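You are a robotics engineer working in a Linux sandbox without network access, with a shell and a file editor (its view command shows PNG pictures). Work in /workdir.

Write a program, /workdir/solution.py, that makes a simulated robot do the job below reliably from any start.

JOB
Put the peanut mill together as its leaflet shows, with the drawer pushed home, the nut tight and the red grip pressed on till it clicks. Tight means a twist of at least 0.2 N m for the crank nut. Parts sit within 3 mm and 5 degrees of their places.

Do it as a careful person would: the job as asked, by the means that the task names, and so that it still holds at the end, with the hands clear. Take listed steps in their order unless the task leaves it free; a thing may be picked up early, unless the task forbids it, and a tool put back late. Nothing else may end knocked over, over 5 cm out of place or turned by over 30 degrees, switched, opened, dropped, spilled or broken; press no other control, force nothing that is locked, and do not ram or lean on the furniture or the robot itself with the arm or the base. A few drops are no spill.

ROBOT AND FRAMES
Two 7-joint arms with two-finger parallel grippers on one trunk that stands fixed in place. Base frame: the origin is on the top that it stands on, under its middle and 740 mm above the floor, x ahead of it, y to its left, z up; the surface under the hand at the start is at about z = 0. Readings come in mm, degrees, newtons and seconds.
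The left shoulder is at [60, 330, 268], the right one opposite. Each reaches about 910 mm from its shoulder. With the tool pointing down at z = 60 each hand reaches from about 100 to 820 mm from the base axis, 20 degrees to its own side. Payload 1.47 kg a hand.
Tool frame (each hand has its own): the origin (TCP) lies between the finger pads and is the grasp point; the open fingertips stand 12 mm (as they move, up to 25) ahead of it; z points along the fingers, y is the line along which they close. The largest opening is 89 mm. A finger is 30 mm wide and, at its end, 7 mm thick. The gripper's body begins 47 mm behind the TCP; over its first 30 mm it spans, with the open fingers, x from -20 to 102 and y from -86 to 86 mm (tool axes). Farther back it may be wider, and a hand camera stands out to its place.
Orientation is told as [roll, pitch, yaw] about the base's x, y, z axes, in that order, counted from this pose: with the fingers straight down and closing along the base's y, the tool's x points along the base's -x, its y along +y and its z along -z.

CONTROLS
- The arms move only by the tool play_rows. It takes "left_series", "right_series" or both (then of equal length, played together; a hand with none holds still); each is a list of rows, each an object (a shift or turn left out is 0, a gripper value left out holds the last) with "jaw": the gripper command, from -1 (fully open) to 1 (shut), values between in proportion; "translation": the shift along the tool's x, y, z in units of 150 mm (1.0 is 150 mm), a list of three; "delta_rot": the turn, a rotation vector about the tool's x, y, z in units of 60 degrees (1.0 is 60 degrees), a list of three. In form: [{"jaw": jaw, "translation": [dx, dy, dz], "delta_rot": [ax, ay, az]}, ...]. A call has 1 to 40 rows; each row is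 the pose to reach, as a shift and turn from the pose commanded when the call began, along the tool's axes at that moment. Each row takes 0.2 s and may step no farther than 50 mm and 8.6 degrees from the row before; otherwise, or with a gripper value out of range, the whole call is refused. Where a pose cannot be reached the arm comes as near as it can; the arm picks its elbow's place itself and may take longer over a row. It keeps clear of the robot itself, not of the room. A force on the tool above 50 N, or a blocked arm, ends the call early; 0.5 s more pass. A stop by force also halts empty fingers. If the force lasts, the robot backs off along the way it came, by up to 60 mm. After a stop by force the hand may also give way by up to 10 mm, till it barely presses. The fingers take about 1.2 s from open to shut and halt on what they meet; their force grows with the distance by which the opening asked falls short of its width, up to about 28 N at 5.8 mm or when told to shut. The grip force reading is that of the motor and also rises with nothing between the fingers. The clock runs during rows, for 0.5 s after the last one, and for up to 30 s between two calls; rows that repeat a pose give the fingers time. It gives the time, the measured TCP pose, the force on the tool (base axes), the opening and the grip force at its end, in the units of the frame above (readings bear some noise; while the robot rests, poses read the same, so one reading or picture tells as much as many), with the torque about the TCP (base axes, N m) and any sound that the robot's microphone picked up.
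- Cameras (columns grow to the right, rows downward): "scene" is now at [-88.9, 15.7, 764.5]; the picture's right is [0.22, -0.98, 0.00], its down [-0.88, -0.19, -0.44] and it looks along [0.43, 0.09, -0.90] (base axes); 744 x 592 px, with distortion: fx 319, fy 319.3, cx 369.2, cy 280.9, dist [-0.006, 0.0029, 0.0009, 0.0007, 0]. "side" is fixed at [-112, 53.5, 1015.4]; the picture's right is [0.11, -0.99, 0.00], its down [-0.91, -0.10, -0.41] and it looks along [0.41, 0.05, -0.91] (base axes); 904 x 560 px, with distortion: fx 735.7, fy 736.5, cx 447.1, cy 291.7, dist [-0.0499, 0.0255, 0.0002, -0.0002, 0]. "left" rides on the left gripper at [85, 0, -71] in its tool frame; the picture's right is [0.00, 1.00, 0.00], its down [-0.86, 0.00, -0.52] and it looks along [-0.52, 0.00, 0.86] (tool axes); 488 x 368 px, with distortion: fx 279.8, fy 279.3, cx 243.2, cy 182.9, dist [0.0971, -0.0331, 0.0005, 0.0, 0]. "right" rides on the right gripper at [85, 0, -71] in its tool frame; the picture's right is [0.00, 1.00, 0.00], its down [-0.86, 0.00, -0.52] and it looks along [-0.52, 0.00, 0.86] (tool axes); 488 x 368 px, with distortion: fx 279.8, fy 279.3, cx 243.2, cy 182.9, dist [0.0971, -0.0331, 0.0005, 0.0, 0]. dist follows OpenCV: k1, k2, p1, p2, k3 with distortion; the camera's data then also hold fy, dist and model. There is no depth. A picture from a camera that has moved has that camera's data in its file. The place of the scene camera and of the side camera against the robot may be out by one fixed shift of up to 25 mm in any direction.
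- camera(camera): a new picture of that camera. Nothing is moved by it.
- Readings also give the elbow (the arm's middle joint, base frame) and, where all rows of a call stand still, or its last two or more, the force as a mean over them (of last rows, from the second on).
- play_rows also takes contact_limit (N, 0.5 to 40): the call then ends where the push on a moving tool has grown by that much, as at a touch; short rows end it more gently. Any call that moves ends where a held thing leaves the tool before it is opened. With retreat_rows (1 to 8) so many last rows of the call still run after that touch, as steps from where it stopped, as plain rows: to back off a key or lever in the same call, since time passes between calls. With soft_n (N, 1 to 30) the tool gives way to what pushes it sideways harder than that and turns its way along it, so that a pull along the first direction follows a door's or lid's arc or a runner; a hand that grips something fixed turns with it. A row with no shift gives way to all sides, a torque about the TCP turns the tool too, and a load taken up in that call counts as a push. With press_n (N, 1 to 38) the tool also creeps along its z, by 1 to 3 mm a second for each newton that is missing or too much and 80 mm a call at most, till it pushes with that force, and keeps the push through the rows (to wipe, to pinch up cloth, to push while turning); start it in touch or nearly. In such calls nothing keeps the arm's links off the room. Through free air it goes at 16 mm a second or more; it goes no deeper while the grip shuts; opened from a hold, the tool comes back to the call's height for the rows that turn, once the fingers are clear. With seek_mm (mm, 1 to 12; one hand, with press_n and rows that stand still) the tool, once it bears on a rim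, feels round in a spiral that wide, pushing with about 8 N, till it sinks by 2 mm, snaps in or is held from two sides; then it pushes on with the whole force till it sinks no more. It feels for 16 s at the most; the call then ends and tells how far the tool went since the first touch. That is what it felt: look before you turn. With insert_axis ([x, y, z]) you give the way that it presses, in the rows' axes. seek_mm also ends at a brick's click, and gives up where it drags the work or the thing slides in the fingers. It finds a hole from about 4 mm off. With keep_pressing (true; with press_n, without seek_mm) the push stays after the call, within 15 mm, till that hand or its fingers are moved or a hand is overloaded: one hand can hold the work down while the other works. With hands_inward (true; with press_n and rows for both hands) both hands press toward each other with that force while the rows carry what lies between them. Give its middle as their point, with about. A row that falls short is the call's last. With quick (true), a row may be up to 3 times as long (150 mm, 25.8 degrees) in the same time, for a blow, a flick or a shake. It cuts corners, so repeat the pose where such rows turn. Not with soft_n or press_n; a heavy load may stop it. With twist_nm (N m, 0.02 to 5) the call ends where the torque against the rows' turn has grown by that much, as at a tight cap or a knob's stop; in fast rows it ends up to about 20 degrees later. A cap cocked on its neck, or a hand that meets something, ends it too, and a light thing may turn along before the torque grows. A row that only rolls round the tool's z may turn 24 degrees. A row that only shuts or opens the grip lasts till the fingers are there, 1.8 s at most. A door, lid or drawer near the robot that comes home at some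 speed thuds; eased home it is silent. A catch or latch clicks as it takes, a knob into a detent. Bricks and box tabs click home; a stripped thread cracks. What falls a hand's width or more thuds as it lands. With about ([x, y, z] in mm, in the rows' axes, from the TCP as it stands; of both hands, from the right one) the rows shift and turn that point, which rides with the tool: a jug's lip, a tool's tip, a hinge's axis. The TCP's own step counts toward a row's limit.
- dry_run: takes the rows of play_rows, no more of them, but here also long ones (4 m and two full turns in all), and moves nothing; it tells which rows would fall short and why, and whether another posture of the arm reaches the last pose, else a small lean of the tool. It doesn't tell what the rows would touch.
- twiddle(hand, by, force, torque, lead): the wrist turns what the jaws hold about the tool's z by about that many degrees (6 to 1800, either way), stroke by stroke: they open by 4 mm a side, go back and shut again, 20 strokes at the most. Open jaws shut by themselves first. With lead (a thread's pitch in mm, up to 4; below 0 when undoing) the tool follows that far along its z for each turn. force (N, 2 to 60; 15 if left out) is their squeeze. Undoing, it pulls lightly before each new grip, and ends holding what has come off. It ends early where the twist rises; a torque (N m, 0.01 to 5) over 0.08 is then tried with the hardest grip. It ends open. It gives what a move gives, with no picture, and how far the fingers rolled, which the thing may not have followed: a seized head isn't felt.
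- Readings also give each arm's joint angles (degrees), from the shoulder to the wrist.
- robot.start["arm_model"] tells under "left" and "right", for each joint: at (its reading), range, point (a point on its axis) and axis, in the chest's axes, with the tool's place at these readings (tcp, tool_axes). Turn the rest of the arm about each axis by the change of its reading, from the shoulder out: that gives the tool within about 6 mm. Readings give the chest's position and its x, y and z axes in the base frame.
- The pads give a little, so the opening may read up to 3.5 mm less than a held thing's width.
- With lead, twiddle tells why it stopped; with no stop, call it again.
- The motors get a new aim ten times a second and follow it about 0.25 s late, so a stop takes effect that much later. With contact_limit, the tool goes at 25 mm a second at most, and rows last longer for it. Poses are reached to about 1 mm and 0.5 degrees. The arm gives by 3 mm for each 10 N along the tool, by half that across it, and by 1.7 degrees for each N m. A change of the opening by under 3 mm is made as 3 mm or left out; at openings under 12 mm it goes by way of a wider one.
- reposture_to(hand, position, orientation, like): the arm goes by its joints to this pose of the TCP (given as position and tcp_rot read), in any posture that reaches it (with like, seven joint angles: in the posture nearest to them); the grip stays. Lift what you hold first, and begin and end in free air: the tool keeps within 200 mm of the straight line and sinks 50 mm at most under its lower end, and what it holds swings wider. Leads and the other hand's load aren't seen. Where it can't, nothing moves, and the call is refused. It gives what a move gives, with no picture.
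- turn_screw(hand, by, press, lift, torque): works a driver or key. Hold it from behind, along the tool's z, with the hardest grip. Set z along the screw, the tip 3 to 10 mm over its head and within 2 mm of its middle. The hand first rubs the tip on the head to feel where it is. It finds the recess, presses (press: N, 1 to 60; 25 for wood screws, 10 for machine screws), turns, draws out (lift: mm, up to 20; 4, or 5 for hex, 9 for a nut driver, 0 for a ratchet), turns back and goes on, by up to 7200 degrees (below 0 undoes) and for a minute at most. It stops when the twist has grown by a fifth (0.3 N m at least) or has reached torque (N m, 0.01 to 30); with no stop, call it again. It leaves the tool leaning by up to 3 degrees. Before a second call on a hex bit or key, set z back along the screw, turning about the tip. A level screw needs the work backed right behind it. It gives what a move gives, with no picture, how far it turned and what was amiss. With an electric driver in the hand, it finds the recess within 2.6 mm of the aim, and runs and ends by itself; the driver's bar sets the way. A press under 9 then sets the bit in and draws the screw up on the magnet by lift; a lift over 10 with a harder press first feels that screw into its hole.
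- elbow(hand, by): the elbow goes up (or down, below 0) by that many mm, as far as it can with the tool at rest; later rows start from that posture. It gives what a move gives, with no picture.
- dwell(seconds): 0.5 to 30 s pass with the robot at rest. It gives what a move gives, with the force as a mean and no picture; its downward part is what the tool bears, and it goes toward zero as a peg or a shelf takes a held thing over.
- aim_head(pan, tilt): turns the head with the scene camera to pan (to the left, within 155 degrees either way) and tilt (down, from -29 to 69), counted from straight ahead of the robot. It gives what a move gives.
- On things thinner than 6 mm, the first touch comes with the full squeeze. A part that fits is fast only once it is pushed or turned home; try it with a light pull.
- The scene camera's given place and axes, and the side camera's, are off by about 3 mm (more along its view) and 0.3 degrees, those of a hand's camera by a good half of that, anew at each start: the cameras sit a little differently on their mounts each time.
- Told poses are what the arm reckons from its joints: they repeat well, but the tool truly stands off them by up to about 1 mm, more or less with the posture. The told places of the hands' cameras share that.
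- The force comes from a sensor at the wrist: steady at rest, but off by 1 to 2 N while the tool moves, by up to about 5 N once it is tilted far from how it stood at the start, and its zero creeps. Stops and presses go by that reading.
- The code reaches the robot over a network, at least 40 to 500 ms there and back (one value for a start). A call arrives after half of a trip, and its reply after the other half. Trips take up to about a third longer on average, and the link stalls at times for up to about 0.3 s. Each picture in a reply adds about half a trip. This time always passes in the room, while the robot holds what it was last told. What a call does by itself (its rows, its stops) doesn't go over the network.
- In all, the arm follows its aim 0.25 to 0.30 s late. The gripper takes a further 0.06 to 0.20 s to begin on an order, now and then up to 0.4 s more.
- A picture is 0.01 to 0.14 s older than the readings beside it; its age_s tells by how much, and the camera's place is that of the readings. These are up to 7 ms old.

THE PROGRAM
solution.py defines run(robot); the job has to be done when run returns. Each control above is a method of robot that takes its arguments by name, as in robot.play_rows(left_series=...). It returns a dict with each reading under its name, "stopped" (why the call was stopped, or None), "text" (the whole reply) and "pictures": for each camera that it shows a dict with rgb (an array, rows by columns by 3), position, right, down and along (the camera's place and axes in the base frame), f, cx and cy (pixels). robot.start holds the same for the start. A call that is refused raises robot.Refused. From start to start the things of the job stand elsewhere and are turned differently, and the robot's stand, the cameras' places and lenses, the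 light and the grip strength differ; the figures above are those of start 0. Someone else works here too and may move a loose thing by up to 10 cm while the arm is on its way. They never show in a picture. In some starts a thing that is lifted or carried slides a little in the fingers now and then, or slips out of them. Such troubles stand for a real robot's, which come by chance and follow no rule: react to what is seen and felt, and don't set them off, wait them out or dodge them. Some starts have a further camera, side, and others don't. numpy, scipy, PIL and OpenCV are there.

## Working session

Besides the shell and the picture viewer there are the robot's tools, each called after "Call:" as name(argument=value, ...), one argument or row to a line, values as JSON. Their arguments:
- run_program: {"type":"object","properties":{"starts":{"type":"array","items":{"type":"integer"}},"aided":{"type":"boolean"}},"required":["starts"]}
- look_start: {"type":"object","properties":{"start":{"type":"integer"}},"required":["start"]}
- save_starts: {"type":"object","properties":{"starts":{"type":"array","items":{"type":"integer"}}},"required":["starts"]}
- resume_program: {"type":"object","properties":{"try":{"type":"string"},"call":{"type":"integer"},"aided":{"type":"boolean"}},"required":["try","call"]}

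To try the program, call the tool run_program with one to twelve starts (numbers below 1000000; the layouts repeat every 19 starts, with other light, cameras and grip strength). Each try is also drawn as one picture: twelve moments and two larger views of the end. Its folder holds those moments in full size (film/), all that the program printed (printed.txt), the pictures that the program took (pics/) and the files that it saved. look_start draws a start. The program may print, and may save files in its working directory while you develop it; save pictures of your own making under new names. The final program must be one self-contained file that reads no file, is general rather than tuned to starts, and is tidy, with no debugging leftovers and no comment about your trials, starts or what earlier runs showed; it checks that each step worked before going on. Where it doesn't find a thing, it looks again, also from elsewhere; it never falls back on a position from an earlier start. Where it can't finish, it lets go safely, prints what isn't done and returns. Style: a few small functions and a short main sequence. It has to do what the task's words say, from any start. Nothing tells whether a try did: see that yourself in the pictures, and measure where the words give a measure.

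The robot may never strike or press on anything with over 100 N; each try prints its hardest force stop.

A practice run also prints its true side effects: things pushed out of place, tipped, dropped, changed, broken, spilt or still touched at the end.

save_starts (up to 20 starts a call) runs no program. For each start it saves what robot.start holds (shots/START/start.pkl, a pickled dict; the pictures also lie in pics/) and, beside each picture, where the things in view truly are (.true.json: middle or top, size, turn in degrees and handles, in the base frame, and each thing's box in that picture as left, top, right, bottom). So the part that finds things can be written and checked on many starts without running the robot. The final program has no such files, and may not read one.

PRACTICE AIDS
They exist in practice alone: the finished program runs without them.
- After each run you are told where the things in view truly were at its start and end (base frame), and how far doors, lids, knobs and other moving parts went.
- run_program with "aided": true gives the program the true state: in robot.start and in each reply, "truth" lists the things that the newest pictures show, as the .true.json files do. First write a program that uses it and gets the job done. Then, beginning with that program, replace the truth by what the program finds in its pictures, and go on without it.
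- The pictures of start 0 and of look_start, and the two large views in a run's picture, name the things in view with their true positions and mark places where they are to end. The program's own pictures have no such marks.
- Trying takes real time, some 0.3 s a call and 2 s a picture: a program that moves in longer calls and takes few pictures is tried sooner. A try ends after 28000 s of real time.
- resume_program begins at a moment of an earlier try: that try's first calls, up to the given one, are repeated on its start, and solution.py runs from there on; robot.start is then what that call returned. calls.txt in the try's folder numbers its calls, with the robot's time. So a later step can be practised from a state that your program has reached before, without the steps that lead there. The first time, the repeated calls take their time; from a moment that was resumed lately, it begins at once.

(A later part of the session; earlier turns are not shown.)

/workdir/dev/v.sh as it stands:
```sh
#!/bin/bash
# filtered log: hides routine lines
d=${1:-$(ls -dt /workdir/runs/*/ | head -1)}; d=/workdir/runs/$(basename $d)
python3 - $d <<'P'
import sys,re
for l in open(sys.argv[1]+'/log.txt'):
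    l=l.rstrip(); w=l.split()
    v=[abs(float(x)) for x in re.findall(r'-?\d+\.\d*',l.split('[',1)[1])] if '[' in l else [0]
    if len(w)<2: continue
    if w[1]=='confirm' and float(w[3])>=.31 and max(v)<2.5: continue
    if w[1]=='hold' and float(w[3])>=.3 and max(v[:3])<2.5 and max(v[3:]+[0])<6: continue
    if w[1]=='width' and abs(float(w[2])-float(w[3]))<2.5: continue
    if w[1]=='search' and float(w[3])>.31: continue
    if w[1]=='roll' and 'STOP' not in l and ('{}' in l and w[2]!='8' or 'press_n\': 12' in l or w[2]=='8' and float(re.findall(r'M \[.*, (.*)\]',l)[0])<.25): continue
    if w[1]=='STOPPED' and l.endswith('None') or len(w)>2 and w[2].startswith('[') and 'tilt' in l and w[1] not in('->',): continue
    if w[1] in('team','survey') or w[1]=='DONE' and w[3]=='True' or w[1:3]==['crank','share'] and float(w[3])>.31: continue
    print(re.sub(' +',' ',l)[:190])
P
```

```bash
cd /workdir; dev/v.sh 036_start38 | head -90; ls runs/036_start38 | grep jpg | tr '\n' ' '
```

```text
120 brown [0.33 0.42 0.08 0.35]
120 search spindle 0.30
120 TRUE body (361 30 12.0 t0 y-95)
157 clasp ring left tilt 0/0 [195.5 41.87 12.51] tilt 0.1 yaw 1.1
177 set_down ring
187 touch ring h -1.0 miss [ 0.2 -0.4 7.2] F [ 0.4 0. -1.6]
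206 clasp drawer right tilt 0/0 [212.78 185.01 12.4 ] tilt 0.0 yaw -35.5
263 line right miss 5.5 [-1.1 0. 0.5] stopped
285 TRUE body (361 30 12.0 t0 y-95) drawer(-0 -20 12.5 t0 y0)
292 clasp ring left tilt 0/0 [228.99 -81.78 10.61] tilt 0.3 yaw -0.2
327 touch ring h 72.2 miss [-0.3 0. 10.2] F [ 0.4 0. -1.9]
335 touch ring h 73.4 miss [-0.1 -0.1 11.4] F [ 0.6 0.1 -2.4]
342 touch ring h 73.2 miss [-0.2 0.4 11.2] F [ 0.6 0.2 -2.1]
351 touch ring h 64.9 miss [-0.3 0.1 2.9] F [ 0.5 -0.1 -2.2]
357 TRUE body (361 30 12.0 t0 y-95) drawer(-0 -20 12.5 t0 y0) ring(0 0 66.0 t0 y-51)
363 confirm spindle 0.30 [0.7 0.2 0.1]
363 clasp spindle right tilt 7/90 [ 400.23 -114.34 29.12] tilt 97.3 yaw -22.2
406 touch spindle h 65.3 miss [ 0.2 0.2 11.8] F [ 0. 1.1 -1.6]
413 touch spindle h 65.6 miss [ 0.2 0.1 12.1] F [-0.2 0.9 0.3]
421 touch spindle h 63.4 miss [-0.4 0.5 9.9] F [-1.2 0.2 -0.1]
428 touch spindle h 63.8 miss [ 0.1 0.4 10.3] F [-0.2 0.8 -1.6]
436 touch spindle h 61.2 miss [0.9 0.9 7.7] F [ 0.1 1.6 -2. ]
442 touch spindle h 65.8 miss [1.1 0.2 1.6] F [-0.4 0.9 -0.6]
450 touch spindle h 65.8 miss [-0.3 0.2 12.3] F [-0.9 1.3 0.4]
457 touch spindle h 65.6 miss [-0.5 0.3 12.1] F [-1.9 1.7 0.2]
462 touch spindle h 71.8 miss [ 0.9 -0.8 3.2] F [-1.7 1.6 -1.6]
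465 confirm body 0.26 [-0. -0.1 0. ]
471 touch spindle h 64.0 miss [-0.8 -0.3 10.5] F [-0.4 1. -1.6]
478 touch spindle h 64.9 miss [ 0.1 0.1 11.4] F [-0.5 1.2 -1.6]
486 touch spindle h 64.5 miss [ 0.6 -0.5 11. ] F [ 0.4 1. -1.3]
493 touch spindle h 65.3 miss [-0.2 0.4 11.8] F [-0.3 0.9 0.4]
501 touch spindle h 65.6 miss [-0.1 -0. 12.1] F [-0.3 1.2 -0.1]
508 touch spindle h 65.7 miss [-0.2 0.5 12.2] F [ 0.3 3.5 -0.1]
513 touch spindle h 70.8 miss [-0.6 0.8 2.2] F [ 0. 3.6 -1.6]
522 touch spindle h 65.5 miss [-0.1 -0.3 12. ] F [-0.2 0.9 0.3]
523 spindle, attempt 1: the spindle does not go into its place
530 set_down spindle
536 hold spindle 0.34 536 slid 0.4 536 [-3.1 0.5 1.6] [-0. -0. -0.]
544 touch spindle h 15.9 miss [0.3 0.2 7. ] F [-0.2 0.6 -1. ]
557 confirm spindle 0.27 [ 1.4 2.4 -0. ]
557 clasp spindle right tilt 7/90 [ 269.03 -167.57 27.85] tilt 96.7 yaw -150.5
587 hold spindle 0.48 587 [-3. -0.1 -0.2] [-0. 1. 0.]
595 touch spindle h 57.0 miss [-0.3 0.6 3.5] F [-0.3 0.8 0.3]
601 TRUE body (361 30 12.0 t0 y-95) drawer(1 -20 12.5 t0 y0) ring(1 0 66.0 t0 y-49) spindle(0 0 57.5 t0 y154)
614 clasp hopper left tilt 0/0 [402.44 380.99 11.15] tilt 0.3 yaw 0.1
655 touch hopper h 75.2 miss [-0. -0.4 3.2] F [ 0.1 0.5 -0.6]
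661 TRUE body (361 30 12.0 t0 y-95) ring(1 0 66.0 t0 y-49) spindle(0 0 57.5 t0 y154) hopper(1 1 76.0 t0 y100)
667 clasp guide left tilt 1/0 [363.29 199.49 13.33] tilt 0.6 yaw 22.1
704 touch guide h 125.4 miss [ 0.4 -0.4 4.6] F [ 0.1 0.8 -0.6]
710 TRUE body (361 30 12.0 t0 y-95) spindle(0 0 57.5 t0 y154) hopper(1 1 76.0 t0 y100) guide(-0 1 124.8 t0 y121)
717 clasp crank left tilt 0/0 [ 457.91 -185.72 11.8 ] tilt 0.1 yaw -43.8
747 touch crank h 158.2 miss [ 0.6 -0.5 14.8] F [ 0.3 0.7 -0.5]
755 roll 70 {'press_n': 2} z 189.2 F [ 0.5 0.9 -0.4] M [-0.09, 0.1, 0.01] q7 -13
763 TRUE body (361 30 12.0 t0 y-95) spindle(1 0 57.5 t1 y100) hopper(-0 1 76.0 t0 y100) guide(1 1 124.8 t0 y121) crank(-1 0 147.7 t6 y40)
768 crank yaw -54.7
771 crank yaw -54.4
783 roll 6 {'twist_nm': 0.1} z 187.5 F [ 0.5 0.3 -0.6] M [0.0, 0.05, 0.02] q7 -15
790 crank yaw -60.1
792 crank yaw -60.1
796 clasp nut left tilt 0/0 [ 386.09 -247.18 12.25] tilt 0.0 yaw 0.0
853 touch nut h 165.0 miss [ 0.1 -0.3 3. ] F [ 0.4 0.7 -0.5]
855 roll 90 {'press_n': 4} z 208.5 F [2. 1.3 1.9] M [0.06, 0.06, 0.03] q7 -76
964 roll 320 {'press_n': 12, 'twist_nm': 0.1} z 198.5 F [-0.4 0.4 -1.1] M [-0.03, 0.06, -0.02] q7 -1 STOP
976 roll 8 {} z 202.1 F [ 1.8 2.5 -0.4] M [-0.01, 0.04, 0.33] q7 -26
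989 TRUE body (361 30 12.0 t0 y-95) spindle(-0 0 57.5 t1 y91) guide(-0 1 124.8 t0 y119) crank(-1 1 147.6 t1 y32) nut(1 1 160.0 t1 y-44)
1000 crank yaw -62.6
1016 clasp grip left tilt 60/90 [ 128.24 -268.71 10.58] tilt 82.0 yaw 120.2
1038 line left miss 10.8 [ 0.2 1. -1.7] ["row 2 (row 2: the arm would meet the robot's body; short by 4.0 mm and 0.0 degrees)"]
1040 set_down grip
1056 touch grip h 10.2 miss [-0.3 -0. 7.8] F [ 0.3 1.4 -0.8]
1066 clasp grip left tilt 7/75 [ 301.34 -132.35 22.11] tilt 82.2 yaw -149.9
1101 confirm crank 0.10 [ 2.8 0.4 -0.8]
1120 confirm crank 0.15 [ 1.6 0.9 -0.1]
1124 confirm crank 0.13 [-0.7 0.8 0.2]
1130 touch grip h 172.1 miss [ 1. -0.9 18.6] F [0.9 0.6 0.1]
1133 confirm crank 0.12 [ 0.6 -0.7 -0.4]
1139 touch grip h 170.4 miss [ 0. -1.5 16.9] F [1.4 0.4 0.3]
1142 confirm crank 0.04 [ 0.3 2.5 -0.1]
1148 touch grip h 169.5 miss [ 0.9 -0.4 16. ] F [1. 0.1 0.6]
1151 confirm crank 0.13 [0.4 3.1 0.3]
1157 touch grip h 169.4 miss [ 0.4 -0.5 15.9] F [1.6 0.7 0.5]
1160 confirm crank 0.19 [3. 3. 0.3]
1166 touch grip h 169.1 miss [ 0.6 -0.6 15.6] F [1.2 0.4 0.8]
1169 confirm crank 0.22 [3.6 2.3 0.2]
1175 touch grip h 168.0 miss [ 1. -1.4 14.5] F [1. 0.9 0.1]
1178 confirm crank 0.23 [4.6 1.9 0.1]
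1184 touch grip h 167.5 miss [ 1. -1. 14.] F [1.3 0.6 0.5]
1187 confirm crank 0.19 [4. 1.7 0.2]
1194 touch grip h 167.5 miss [ 0. -1.7 14. ] F [1.3 0.6 0.4]
1196 confirm crank 0.15 [4.1 1.3 0.1]
o000_body_465.jpg o001_spindle_557.jpg o002_crank_1101.jpg o003_crank_1120.jpg o004_crank_1120.jpg o005_crank_1124.jpg o006_crank_1124.jpg o007_crank_1133.jpg o008_crank_1133.jpg o009_crank_1142.jpg o010_crank_1142.jpg o011_crank_1151.jpg o012_crank_1151.jpg o013_crank_1160.jpg o014_crank_1160.jpg o015_crank_1169.jpg o016_crank_1169.jpg o017_crank_1178.jpg o018_crank_1178.jpg o019_crank_1187.jpg o020_crank_1187.jpg o021_crank_1196.jpg o022_crank_1196.jpg o023_crank_1205.jpg o024_crank_1205.jpg o025_crank_1214.jpg o026_crank_1214.jpg o027_grip_1228.jpg o028_grip_1250.jpg 
```

```bash
cd /workdir; ls; ls src dev; wc -l src/*.py; ls runs | tail -20
```

```text
dev
pics
runs
shots
solution.py
src
start0
v
dev:
base.py
build.sh
cell0.py
dbg.py
dims.py
ed.py
f2.py
f3.py
f4.py
f5.py
fing.py
fingE.pkl
fingE2.pkl
fit1.pkl
geo.py
kin.py
l.sh
lib0.py
live.py
live.sh
mock.py
mont.py
p.sh
show.py
t1.py
t10.py
t11.py
t12.py
t2.py
t3.py
t4.py
t5.py
t6.py
t7.py
t8.py
t9.py
truth.py
v.sh
vis.py
x1.py
x2.py
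x3.py
x_self.py
x_survey.py

src:
a_geo.py
b_parts.py
c_vis.py
d_arm.py
e_cell.py
f_find.py
g_plan.py
h_steps.py
i_crank.py
j_main.py
  196 src/a_geo.py
   47 src/b_parts.py
  150 src/c_vis.py
  289 src/d_arm.py
   65 src/e_cell.py
  162 src/f_find.py
  217 src/g_plan.py
  191 src/h_steps.py
  231 src/i_crank.py
  111 src/j_main.py
 1659 total
023_start35
023_start37
024_start9
025_start9
026_start9
027_start9
028_start9
029_start9
030_start9
031_start9
032_start9
033_start1
034_start1
035_start1
036_start38
036_start40
036_start42
036_start44
036_start51
036_start55
```

```bash
cd /workdir; cat src/a_geo.py src/b_parts.py src/c_vis.py
```

```text
"""Assembles the peanut mill: drawer, ring, spindle, hopper, guide, crank, nut, grip.

Lengths are in mm, angles in degrees, poses are 4x4 matrices. Parts are found by fitting
the edges of their shapes to the hand cameras' pictures.
"""
import contextlib
import functools
import itertools

import cv2
import numpy as np
from scipy.sparse.csgraph import dijkstra
from scipy.spatial.transform import Rotation

# ---------------------------------------------------------------- geometry

EYE = np.eye(4)
UP = np.array([0.0, 0.0, 1.0])
DOWN = np.diag([-1.0, 1.0, -1.0, 1.0])
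inv = np.linalg.inv


class Trouble(Exception):
    """A step did not go as planned."""


class Again(Trouble):
    """Nothing was touched, but the plan has to be made anew."""


def norm(v):
    return np.linalg.norm(v, axis=-1)


def unit(v):
    return v / (norm(v)[..., None] + 1e-12)


def shift(x=0.0, y=0.0, z=0.0):
    T = np.eye(4)
    T[:3, 3] = x, y, z
    return T


def turn(x=0.0, y=0.0, z=0.0):
    """The turn by a rotation vector."""
    T = np.eye(4)
    T[:3, :3] = cv2.Rodrigues(np.radians([x, y, z]))[0]
    return T


def apply(T, points):
    return np.asarray(points) @ T[:3, :3].T + T[:3, 3]


def about(point, T):
    """The move T, made about the point."""
    return shift(*point) @ T @ shift(*-np.array(point))


def turn_of(T):
    return Rotation.from_matrix(T[..., :3, :3]).as_rotvec(degrees=True)


def tilt_of(T):
    return np.degrees(np.arccos(np.clip(T[2, 2], -1, 1)))


def heading(v):
    return np.degrees(np.arctan2(v[1], v[0]))


def wrap(angle, period=360):
    return (angle + period / 2) % period - period / 2


def flat(x, y, z, yaw=0.0):
    return shift(x, y, z) @ turn(z=yaw)


class Box:
    def __init__(self, x, y, z, at=EYE):
        self.lo, self.hi = np.array([x, y, z], float).T
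        self.at, self.back = at, inv(at)
        points, ways = [], []
        for k in range(3):
            n = max(1, int((self.hi[k] - self.lo[k]) / 2.5))
            along = self.lo[k] + (np.arange(n) + 0.5) / n * (self.hi[k] - self.lo[k])
            for corner in itertools.product(*[r for j, r in enumerate((x, y, z)) if j != k]):
                points.append(np.insert(np.tile(np.array(corner, float), (n, 1)), k, along, 1))
                ways.append(np.tile(EYE[k, :3], (n, 1)))
        self.points, self.ways = np.vstack(points), np.vstack(ways)

    def gap(self, points):
        q = np.abs(points - (self.lo + self.hi) / 2) - (self.hi - self.lo) / 2
        return norm(np.maximum(q, 0)) + np.minimum(q.max(-1), 0)

    def edges(self, eye):
        return self.points, self.ways


class Lathe:
    """A solid of revolution about z; the profile (r, z) runs counter-clockwise."""

    def __init__(self, *profile, at=EYE):
        self.profile = np.array(profile, float)
        self.at, self.back = at, inv(at)
        points, ways = [], []
        for r, z in self.profile[self.profile[:, 0] > 0]:
            a = np.linspace(0, 2 * np.pi, max(16, int(2.5 * r)), endpoint=False)
            points.append(np.c_[r * np.cos(a), r * np.sin(a), 0 * a + z])
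            ways.append(np.c_[-np.sin(a), np.cos(a), 0 * a])
        self.points, self.ways = np.vstack(points), np.vstack(ways)
        self.lo = np.array([0, self.profile[:, 1].min() - 30])
        solid = np.zeros(np.ceil((self.profile.max(0) + 30 - self.lo) * 8).astype(int)[::-1], np.uint8)
        cv2.fillPoly(solid, [np.round((self.profile - self.lo) * 8).astype(np.int32)], 1)
        outside, inside = (cv2.distanceTransform(m, cv2.DIST_L2, 5) for m in (1 - solid, solid))
        self.table = (outside - inside) / 8

    def gap(self, points):
        q = (np.stack([np.hypot(points[..., 0], points[..., 1]), points[..., 2]], -1) - self.lo) * 8
        k = np.clip(q, 0, np.array(self.table.shape[::-1]) - 1)
        cell = np.round(k).astype(int)
        return self.table[cell[..., 1], cell[..., 0]] + norm(q - k) / 8

    def edges(self, eye):
        """The rims, and the outline of each outer face as seen from the eye."""
        points, ways = [self.points], [self.ways]
        far, towards = np.hypot(*eye[:2]) + 1e-9, np.arctan2(eye[1], eye[0])
        for a, b in zip(self.profile, np.roll(self.profile, -1, 0)):
            dr, dz = b - a
            cos = (a[0] + dr / dz * (eye[2] - a[1])) / far if dz > 0.5 else 1
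            if abs(cos) < 1:
                n = max(1, int(norm(b - a) / 2))
                line = a + (b - a) * (np.arange(n)[:, None] + 0.5) / n
                for t in towards + np.arccos(cos), towards - np.arccos(cos):
                    plane = np.array([[np.cos(t), np.sin(t), 0], [0, 0, 1]])
                    points.append(line @ plane)
                    ways.append(np.tile(unit(b - a) @ plane, (n, 1)))
        return np.vstack(points), np.vstack(ways)


class Lines:
    """Bare edges, each given by its two ends."""
    at = back = EYE

    def __init__(self, ends):
        lines = [np.linspace(a, b, 3 + int(norm(b - a) / 1.5)) for a, b in np.array(ends)]
        self.points, self.ways = np.vstack(lines), np.vstack([unit(np.gradient(line, axis=0)) for line in lines])

    def gap(self, points):
        return np.ones(points.shape[:-1])

    def edges(self, eye):
        return self.points, self.ways


def tube(inner, outer, z0, z1, at=EYE):
    return Lathe((inner, z0), (outer, z0), (outer, z1), (inner, z1), at=at)


class Shape:
    SIGHT = np.cumsum(np.minimum(1.0 + 0.2 * np.arange(55), 2.8))

    def __init__(self, *solids):
        self.solids, self.seen = solids, {}
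        for box in (s for s in solids if isinstance(s, Box)):
            corners = 0.5 * np.array(list(itertools.product((-1, 1), repeat=3))) * (1 - box.ways[:, None])
            sharp = (self.gap(apply(box.at, box.points[:, None] + corners)) < 0).sum(1) % 4 > 0
            box.points, box.ways = box.points[sharp], box.ways[sharp]
        points = np.vstack([apply(s.at, s.points) for s in solids])
        self.middle = (points.min(0) + points.max(0)) / 2
        self.radius = norm(points - self.middle).max()
        self.hull = points[np.unique(np.round(points / 9), axis=0, return_index=True)[1]]
        self.points = points

    def gap(self, points):
        return np.min([s.gap(apply(s.back, points)) for s in self.solids], 0)

    def hides(self, points, eye, depth=0.3):
        return (self.gap(points[:, None] + unit(eye - points)[:, None] * self.SIGHT[:, None]) < -depth).any(1)

    def edges(self, eye, every=1):
        """Points on the edges that the eye sees, and the edges' directions there."""
        found = [(s, *s.edges(apply(s.back, eye))) for s in self.solids]
        points = np.vstack([apply(s.at, p) for s, p, _ in found])[::every]
        ways = np.vstack([w @ s.at[:3, :3].T for s, _, w in found])[::every]
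        seen = ~self.hides(points, eye)
        return points[seen], ways[seen]

    def sketch(self, eye):
        """A few of the edges, as seen from about the eye's direction."""
        key = tuple(np.round(6 * unit(eye - self.middle)))
        if key not in self.seen:
            self.seen[key] = self.edges(self.middle + 50 * np.array(key), 1 + len(self.points) // 110)
        return self.seen[key]


# ---------------------------------------------------------------- the parts (z up when assembled)

SHAPES = {
    "body": Shape(Box((-70, 70), (-70, 70), (0, 11.3)), Box((-50, -29.2), (-50, 50), (11.3, 56)),
                  Box((29.2, 50), (-50, 50), (11.3, 56)), Box((-50, 50), (42, 50), (11.3, 56)),
                  Box((-50, 50), (-50, 50), (56, 66)), tube(26.7, 36, 66, 76), tube(0, 18.1, 65, 66),
                  tube(4.8, 8.8, 65, 66.4)),
    "hopper": Shape(Lathe((26.8, 0), (30.8, 0), (30.8, 12.8), (50, 46.6), (50, 56), (47.3, 56), (47.3, 46.8), (26.8, 12.8))),
    "guide": Shape(Lathe((50.8, 0), (54.6, 0), (54.6, 10.5), (43.7, 10.5), (43.7, 7), (50.8, 7)), tube(7.6, 11.6, 7, 20.7),
                   *[Box((-3.7, 3.7), (11, 44), (7, 10.5), turn(z=a)) for a in (0, 120, 240)]),
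    "drawer": Shape(Box((-27.5, -24.5), (-31, 58), (0, 39.7)), Box((24.5, 27.5), (-31, 58), (0, 39.7)),
                    Box((-27.5, 27.5), (55, 58), (0, 39.7)), Box((-27.5, 27.5), (-31, 58), (0, 3)),
                    Box((-35, 35), (-38, -31), (0, 43)),
                    Lathe((0, 38), (3.9, 38), (3.9, 49.3), (8.8, 49.3), (8.8, 56.5), (0, 56.5), at=shift(z=22) @ turn(90))),
    "ring": Shape(tube(18.9, 26, 0, 22)),
    "stand": Shape(tube(4.8, 18, 0, 11)),
    "crank": Shape(tube(4.6, 11.1, 0, 12.4), Box((9, 78.5), (-7.1, 7.1), (0, 8.4)), tube(0, 3.6, 8.4, 24, shift(69.5))),
    "spindle": Shape(Lathe((0, 0), (4, 0), (4, 9.5), (16, 9.5), (7.5, 34), (6, 34), (6, 90.7), (4.7, 90.7), (4.7, 101),
                           (2.6, 101), (2.6, 113), (0, 113))),
    "grip": Shape(Lathe((3.8, 0), (10.6, 0), (10.6, 16.7), (13.9, 23.3), (13.9, 30.2), (7.7, 36), (0, 36), (0, 16), (3.8, 16))),
    "nut": Shape(Lathe((3.8, 0), (9, 0), (9, 4), (13.7, 4), (13.7, 14.2), (3.8, 14.2))),
    "board": Shape(Box((-170, 170), (-380, 380), (0, 12))),
}
BOARD_TOP = 12
ROUND = ("hopper", "ring", "stand", "spindle", "grip", "nut")
SYMMETRY = {"body": 90, "guide": 120, **dict.fromkeys(ROUND, 1)}
# The ways in which each thing can rest: turns from upright.
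STANCES = {
    "body": [EYE], "stand": [EYE],
    "hopper": [EYE, turn(y=180), turn(y=68)],
    "guide": [EYE, turn(y=167)],
    "drawer": [EYE, turn(y=90), turn(y=-90), turn(y=180), turn(x=-90)],
    "ring": [EYE, turn(y=90)],
    "crank": [EYE, turn(x=90), turn(x=-90), turn(y=-9) @ turn(x=180)],
    "spindle": [EYE, turn(y=97)],
    "grip": [turn(y=82), EYE, turn(y=180)],
    "nut": [EYE, turn(y=180), turn(y=90)],
}


def resting(name, stance):
    """The pose of a thing that rests on z = 0 with its middle over the origin."""
    shape = SHAPES[name]
    x, y, _ = apply(stance, shape.middle)
    return shift(-x, -y, -apply(stance, shape.points)[:, 2].min()) @ stance


# ---------------------------------------------------------------- seeing

COMPASS = np.array([f(np.radians(np.arange(0, 180, 15))) for f in (np.cos, np.sin)])


class View:
    """A picture, its camera and its colour gradients."""

    def __init__(self, picture, lens=EYE):
        self.rgb = picture["rgb"]
        self.told = shift(*picture["position"])
        self.told[:3, :3] = Rotation.from_matrix(np.array([picture[k] for k in ("right", "down", "along")]).T).as_matrix()
        self.T = self.told @ lens
        self.f = np.array([picture["f"], picture.get("fy", picture["f"])])
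        self.centre, self.dist = np.array([picture["cx"], picture["cy"]]), picture.get("dist", np.zeros(5))
        self.size = np.array(self.rgb.shape[1::-1])
        image = self.rgb.astype(np.float32)
        sharp, level = cv2.GaussianBlur(image, (0, 0), 0.7), cv2.GaussianBlur(image, (0, 0), 5) + 25
        self.slopes = [cv2.Scharr(sharp, -1, *d, scale=1 / 32) / level for d in ((1, 0), (0, 1))]
        self.shade = np.full(image.shape[:2], 1e4, np.float32)

    def project(self, points):
        local = (points - self.T[:3, 3]) @ self.T[:3, :3]
        x, y = (local[..., k] / np.maximum(local[..., 2], 1) for k in (0, 1))
        k1, k2, p1, p2, k3 = self.dist
        r2 = np.minimum(x * x + y * y, 2.2)
        g = 1 + r2 * (k1 + r2 * (k2 + r2 * k3))
        return np.stack([x * g + 2 * p1 * x * y + p2 * (r2 + 2 * x * x),
                         y * g + 2 * p2 * x * y + p1 * (r2 + 2 * y * y)], -1) * self.f + self.centre

    def depth(self, points):
        return (points - self.T[:3, 3]) @ self.T[:3, 2]

    def block(self, balls):
        """Notes where balls (x, y, z, radius) are in the way."""
        balls = balls[self.depth(balls[:, :3]) > balls[:, 3] + 10]
        balls = balls[np.argsort(-self.depth(balls[:, :3]))]
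        for pixel, depth, radius in zip(self.project(balls[:, :3]), self.depth(balls[:, :3]), balls[:, 3]):
            cv2.circle(self.shade, [int(c) for c in pixel.round()], int(self.f[0] * radius / depth * 1.15 + 2), depth, -1)

    def shows(self, points):
        pixels, depth = self.project(points), self.depth(points)
        u, v = np.moveaxis(np.clip(pixels, 0, self.size - 1).astype(int), -1, 0)
        return ((pixels > 3) & (pixels < self.size - 4)).all(-1) & (depth > 20) & (depth < self.shade[v, u])

    def outline(self, points, ways):
        """Pixels of edge points, their normals in the picture and the edge's length there per mm."""
        pixels = self.project(points)
        along = self.project(points + ways) - pixels
        return pixels, unit(along)[:, ::-1] * (1, -1), norm(along)

    def crossings(self, pixels, normals, reach):
        """The edges met along each normal: their distances and weights."""
        t = np.arange(-reach, reach + 0.1, 0.5)
        at = (pixels[:, None] + normals[:, None] * t[:, None]).astype(np.float32)
        gx, gy = (cv2.remap(g, at, None, cv2.INTER_CUBIC) for g in self.slopes)
        nx, ny = normals.T[..., None, None]
        across, along = norm(gx * nx + gy * ny), norm(gy * nx - gx * ny)[:, 1:-1]
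        a, b, c = across[:, :-2], across[:, 1:-1], across[:, 2:]
        peak = (b > a) & (b >= c)
        weight = peak * b * b / (b * b + 0.05 ** 2) * np.exp(-(2 * along / (b + 1e-6)) ** 2)
        return t[1:-1] + peak * 0.25 * (a - c) / np.minimum(a - 2 * b + c, -1e-9), weight

    def edge_maps(self, spread, known):
        """For 8 directions, how clearly an edge passes near each pixel; and which pixels are still unexplained."""
        gx, gy = self.slopes
        a, b = (gx * gx - gy * gy).sum(-1), 2 * (gx * gy).sum(-1)
        energy, angle = np.hypot(a, b), np.degrees(np.arctan2(b, a)) / 2
        disc = cv2.getStructuringElement(cv2.MORPH_ELLIPSE, (2 * spread + 1,) * 2)
        strength = energy / (energy + 0.035 ** 2)
        maps = np.array([cv2.dilate(strength * np.exp(-(wrap(angle - 22.5 * k, 180) / 22) ** 2), disc) for k in range(8)])
        usable = (self.shade > 5e3).astype(np.uint8)
        for shape, T in known:
            if (self.depth(apply(T, shape.hull)) > 20).all():
                cv2.fillConvexPoly(usable, cv2.convexHull(self.project(apply(T, shape.points)).astype(np.int32)), 0)
        usable[[0, -1]] = usable[:, [0, -1]] = 0
        usable = cv2.erode(usable, disc)
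        return ((maps - 0.6 * maps.mean(0)) * usable).astype(np.float32), usable


def fit(shape, T, views, doubt=(3, 3, 3, 5, 5, 5), blur=3.0, axes=EYE, others=()):
    """Fits a shape's edges to the views, from the pose T on.

    doubt tells how far off T may be along and about the axes, blur how far off its edges may look (mm).
    Returns the pose, the share of its edges that were found, and how many mm of edge were in view.
    """
    frame = shift(*apply(T, shape.middle)) @ turn(*turn_of(axes))
    start, stiffness, x = T, 1 / np.array(doubt, float) ** 2, np.zeros(6)
    for k, sigma in enumerate(np.geomspace(blur, 0.3, 8)):
        if k in (0, 4):
            sights = [(v, *visible_edges(shape, T, v, others)) for v in views]
            sights = [s for s in sights if len(s[1]) > 3]
        H, g, found, count = np.diag(stiffness), -stiffness * x, 0, 0
        for view, points, ways in sights:
            points = apply(T, points)
            pixels, normals, length = view.outline(points, ways @ T[:3, :3].T)
            scale = view.f[0] / view.depth(points).mean()
            wide = max(0.7, sigma * scale)
            t, weight = view.crossings(pixels, normals, int(2.5 * wide) + 2)
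            weight *= np.exp(-0.5 * (t / wide) ** 2)
            miss, weight = (weight * t).sum(1) / (weight.sum(1) + 1e-9), weight.sum(1)
            size = np.minimum(length, 2)
            weight = size * weight / (weight + 0.3)
            pull = np.stack([((view.project(points + a) - pixels) * normals).sum(1) for a in frame[:3, :3].T], 1)
            J = np.c_[pull, np.radians(np.cross(apply(inv(frame), points) - x[:3], pull))]
            H, g = H + J.T @ (J * weight[:, None]) / 4, g + J.T @ (weight * miss) / 4
            across = (normals @ COMPASS) ** 2
            found, count = found + (weight @ across / (size @ across + 1e-9)).min() * size.sum(), count + size.sum()
        x += np.linalg.solve(H, g)
        T = frame @ shift(*x[:3]) @ turn(*x[3:]) @ inv(frame) @ start
    return T, found / (count + 1e-9), count


def visible_edges(shape, T, view, others):
    if not view.shows(apply(T, shape.hull)).any():
        return (), ()
    eye = view.T[:3, 3]
    points, ways = shape.edges(apply(inv(T), eye))
    seen = view.shows(apply(T, points))
    for other, at in others:
        if norm(apply(at, other.middle) - apply(T, shape.middle)) < other.radius + shape.radius + 60:
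            seen[seen] = ~other.hides(apply(inv(at) @ T, points[seen]), apply(inv(at), eye), 0)
    return points[seen], ways[seen]


def sweep(shape, rest, yaws, tiles, grid, views, maps):
    """Scores the shape, resting as given, at each yaw and at each grid point of each tile."""
    scores = np.zeros((len(tiles), len(yaws), len(grid)))
    for i, tile in enumerate(tiles):
        poses = [flat(*tile, yaw) @ rest for yaw in yaws]
        total, count, full = np.zeros((3, len(yaws), len(grid)))
        for view, (strength, usable) in zip(views, maps):
            if (np.abs(view.project(apply(poses[0], shape.hull)) - view.size / 2) > view.size / 2).any(1).all():
                continue
            drawn = [(T, *shape.sketch(apply(inv(T), view.T[:3, 3]))) for T in poses]
            points, ways = np.vstack([apply(T, p) for T, p, _ in drawn]), np.vstack([w @ T[:3, :3].T for T, _, w in drawn])
            pixels, normals, _ = view.outline(points, ways)
            slide = np.stack([view.project(points + a) - pixels for a in EYE[:2, :3]], 2).astype(np.float32)
            at = pixels.astype(np.float32)[..., None] + slide @ grid.T + 0.5
            u, v = (np.clip(at[:, k], 0, view.size[k] - 1).astype(np.int32) for k in (0, 1))
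            cell = v * view.size[0] + u
            kind = np.round(heading(normals.T) / 22.5).astype(np.int32) % 8 * usable.size
            starts = np.cumsum([0] + [len(p) for _, p, _ in drawn[:-1]])
            total += np.add.reduceat(strength.take(cell + kind[:, None]), starts)
            count += np.add.reduceat(usable.take(cell), starts, dtype=np.int32)
            full = np.maximum(full, len(points) / len(yaws))
        scores[i] = total / (count + 0.7 * full + 1)
    return scores
```

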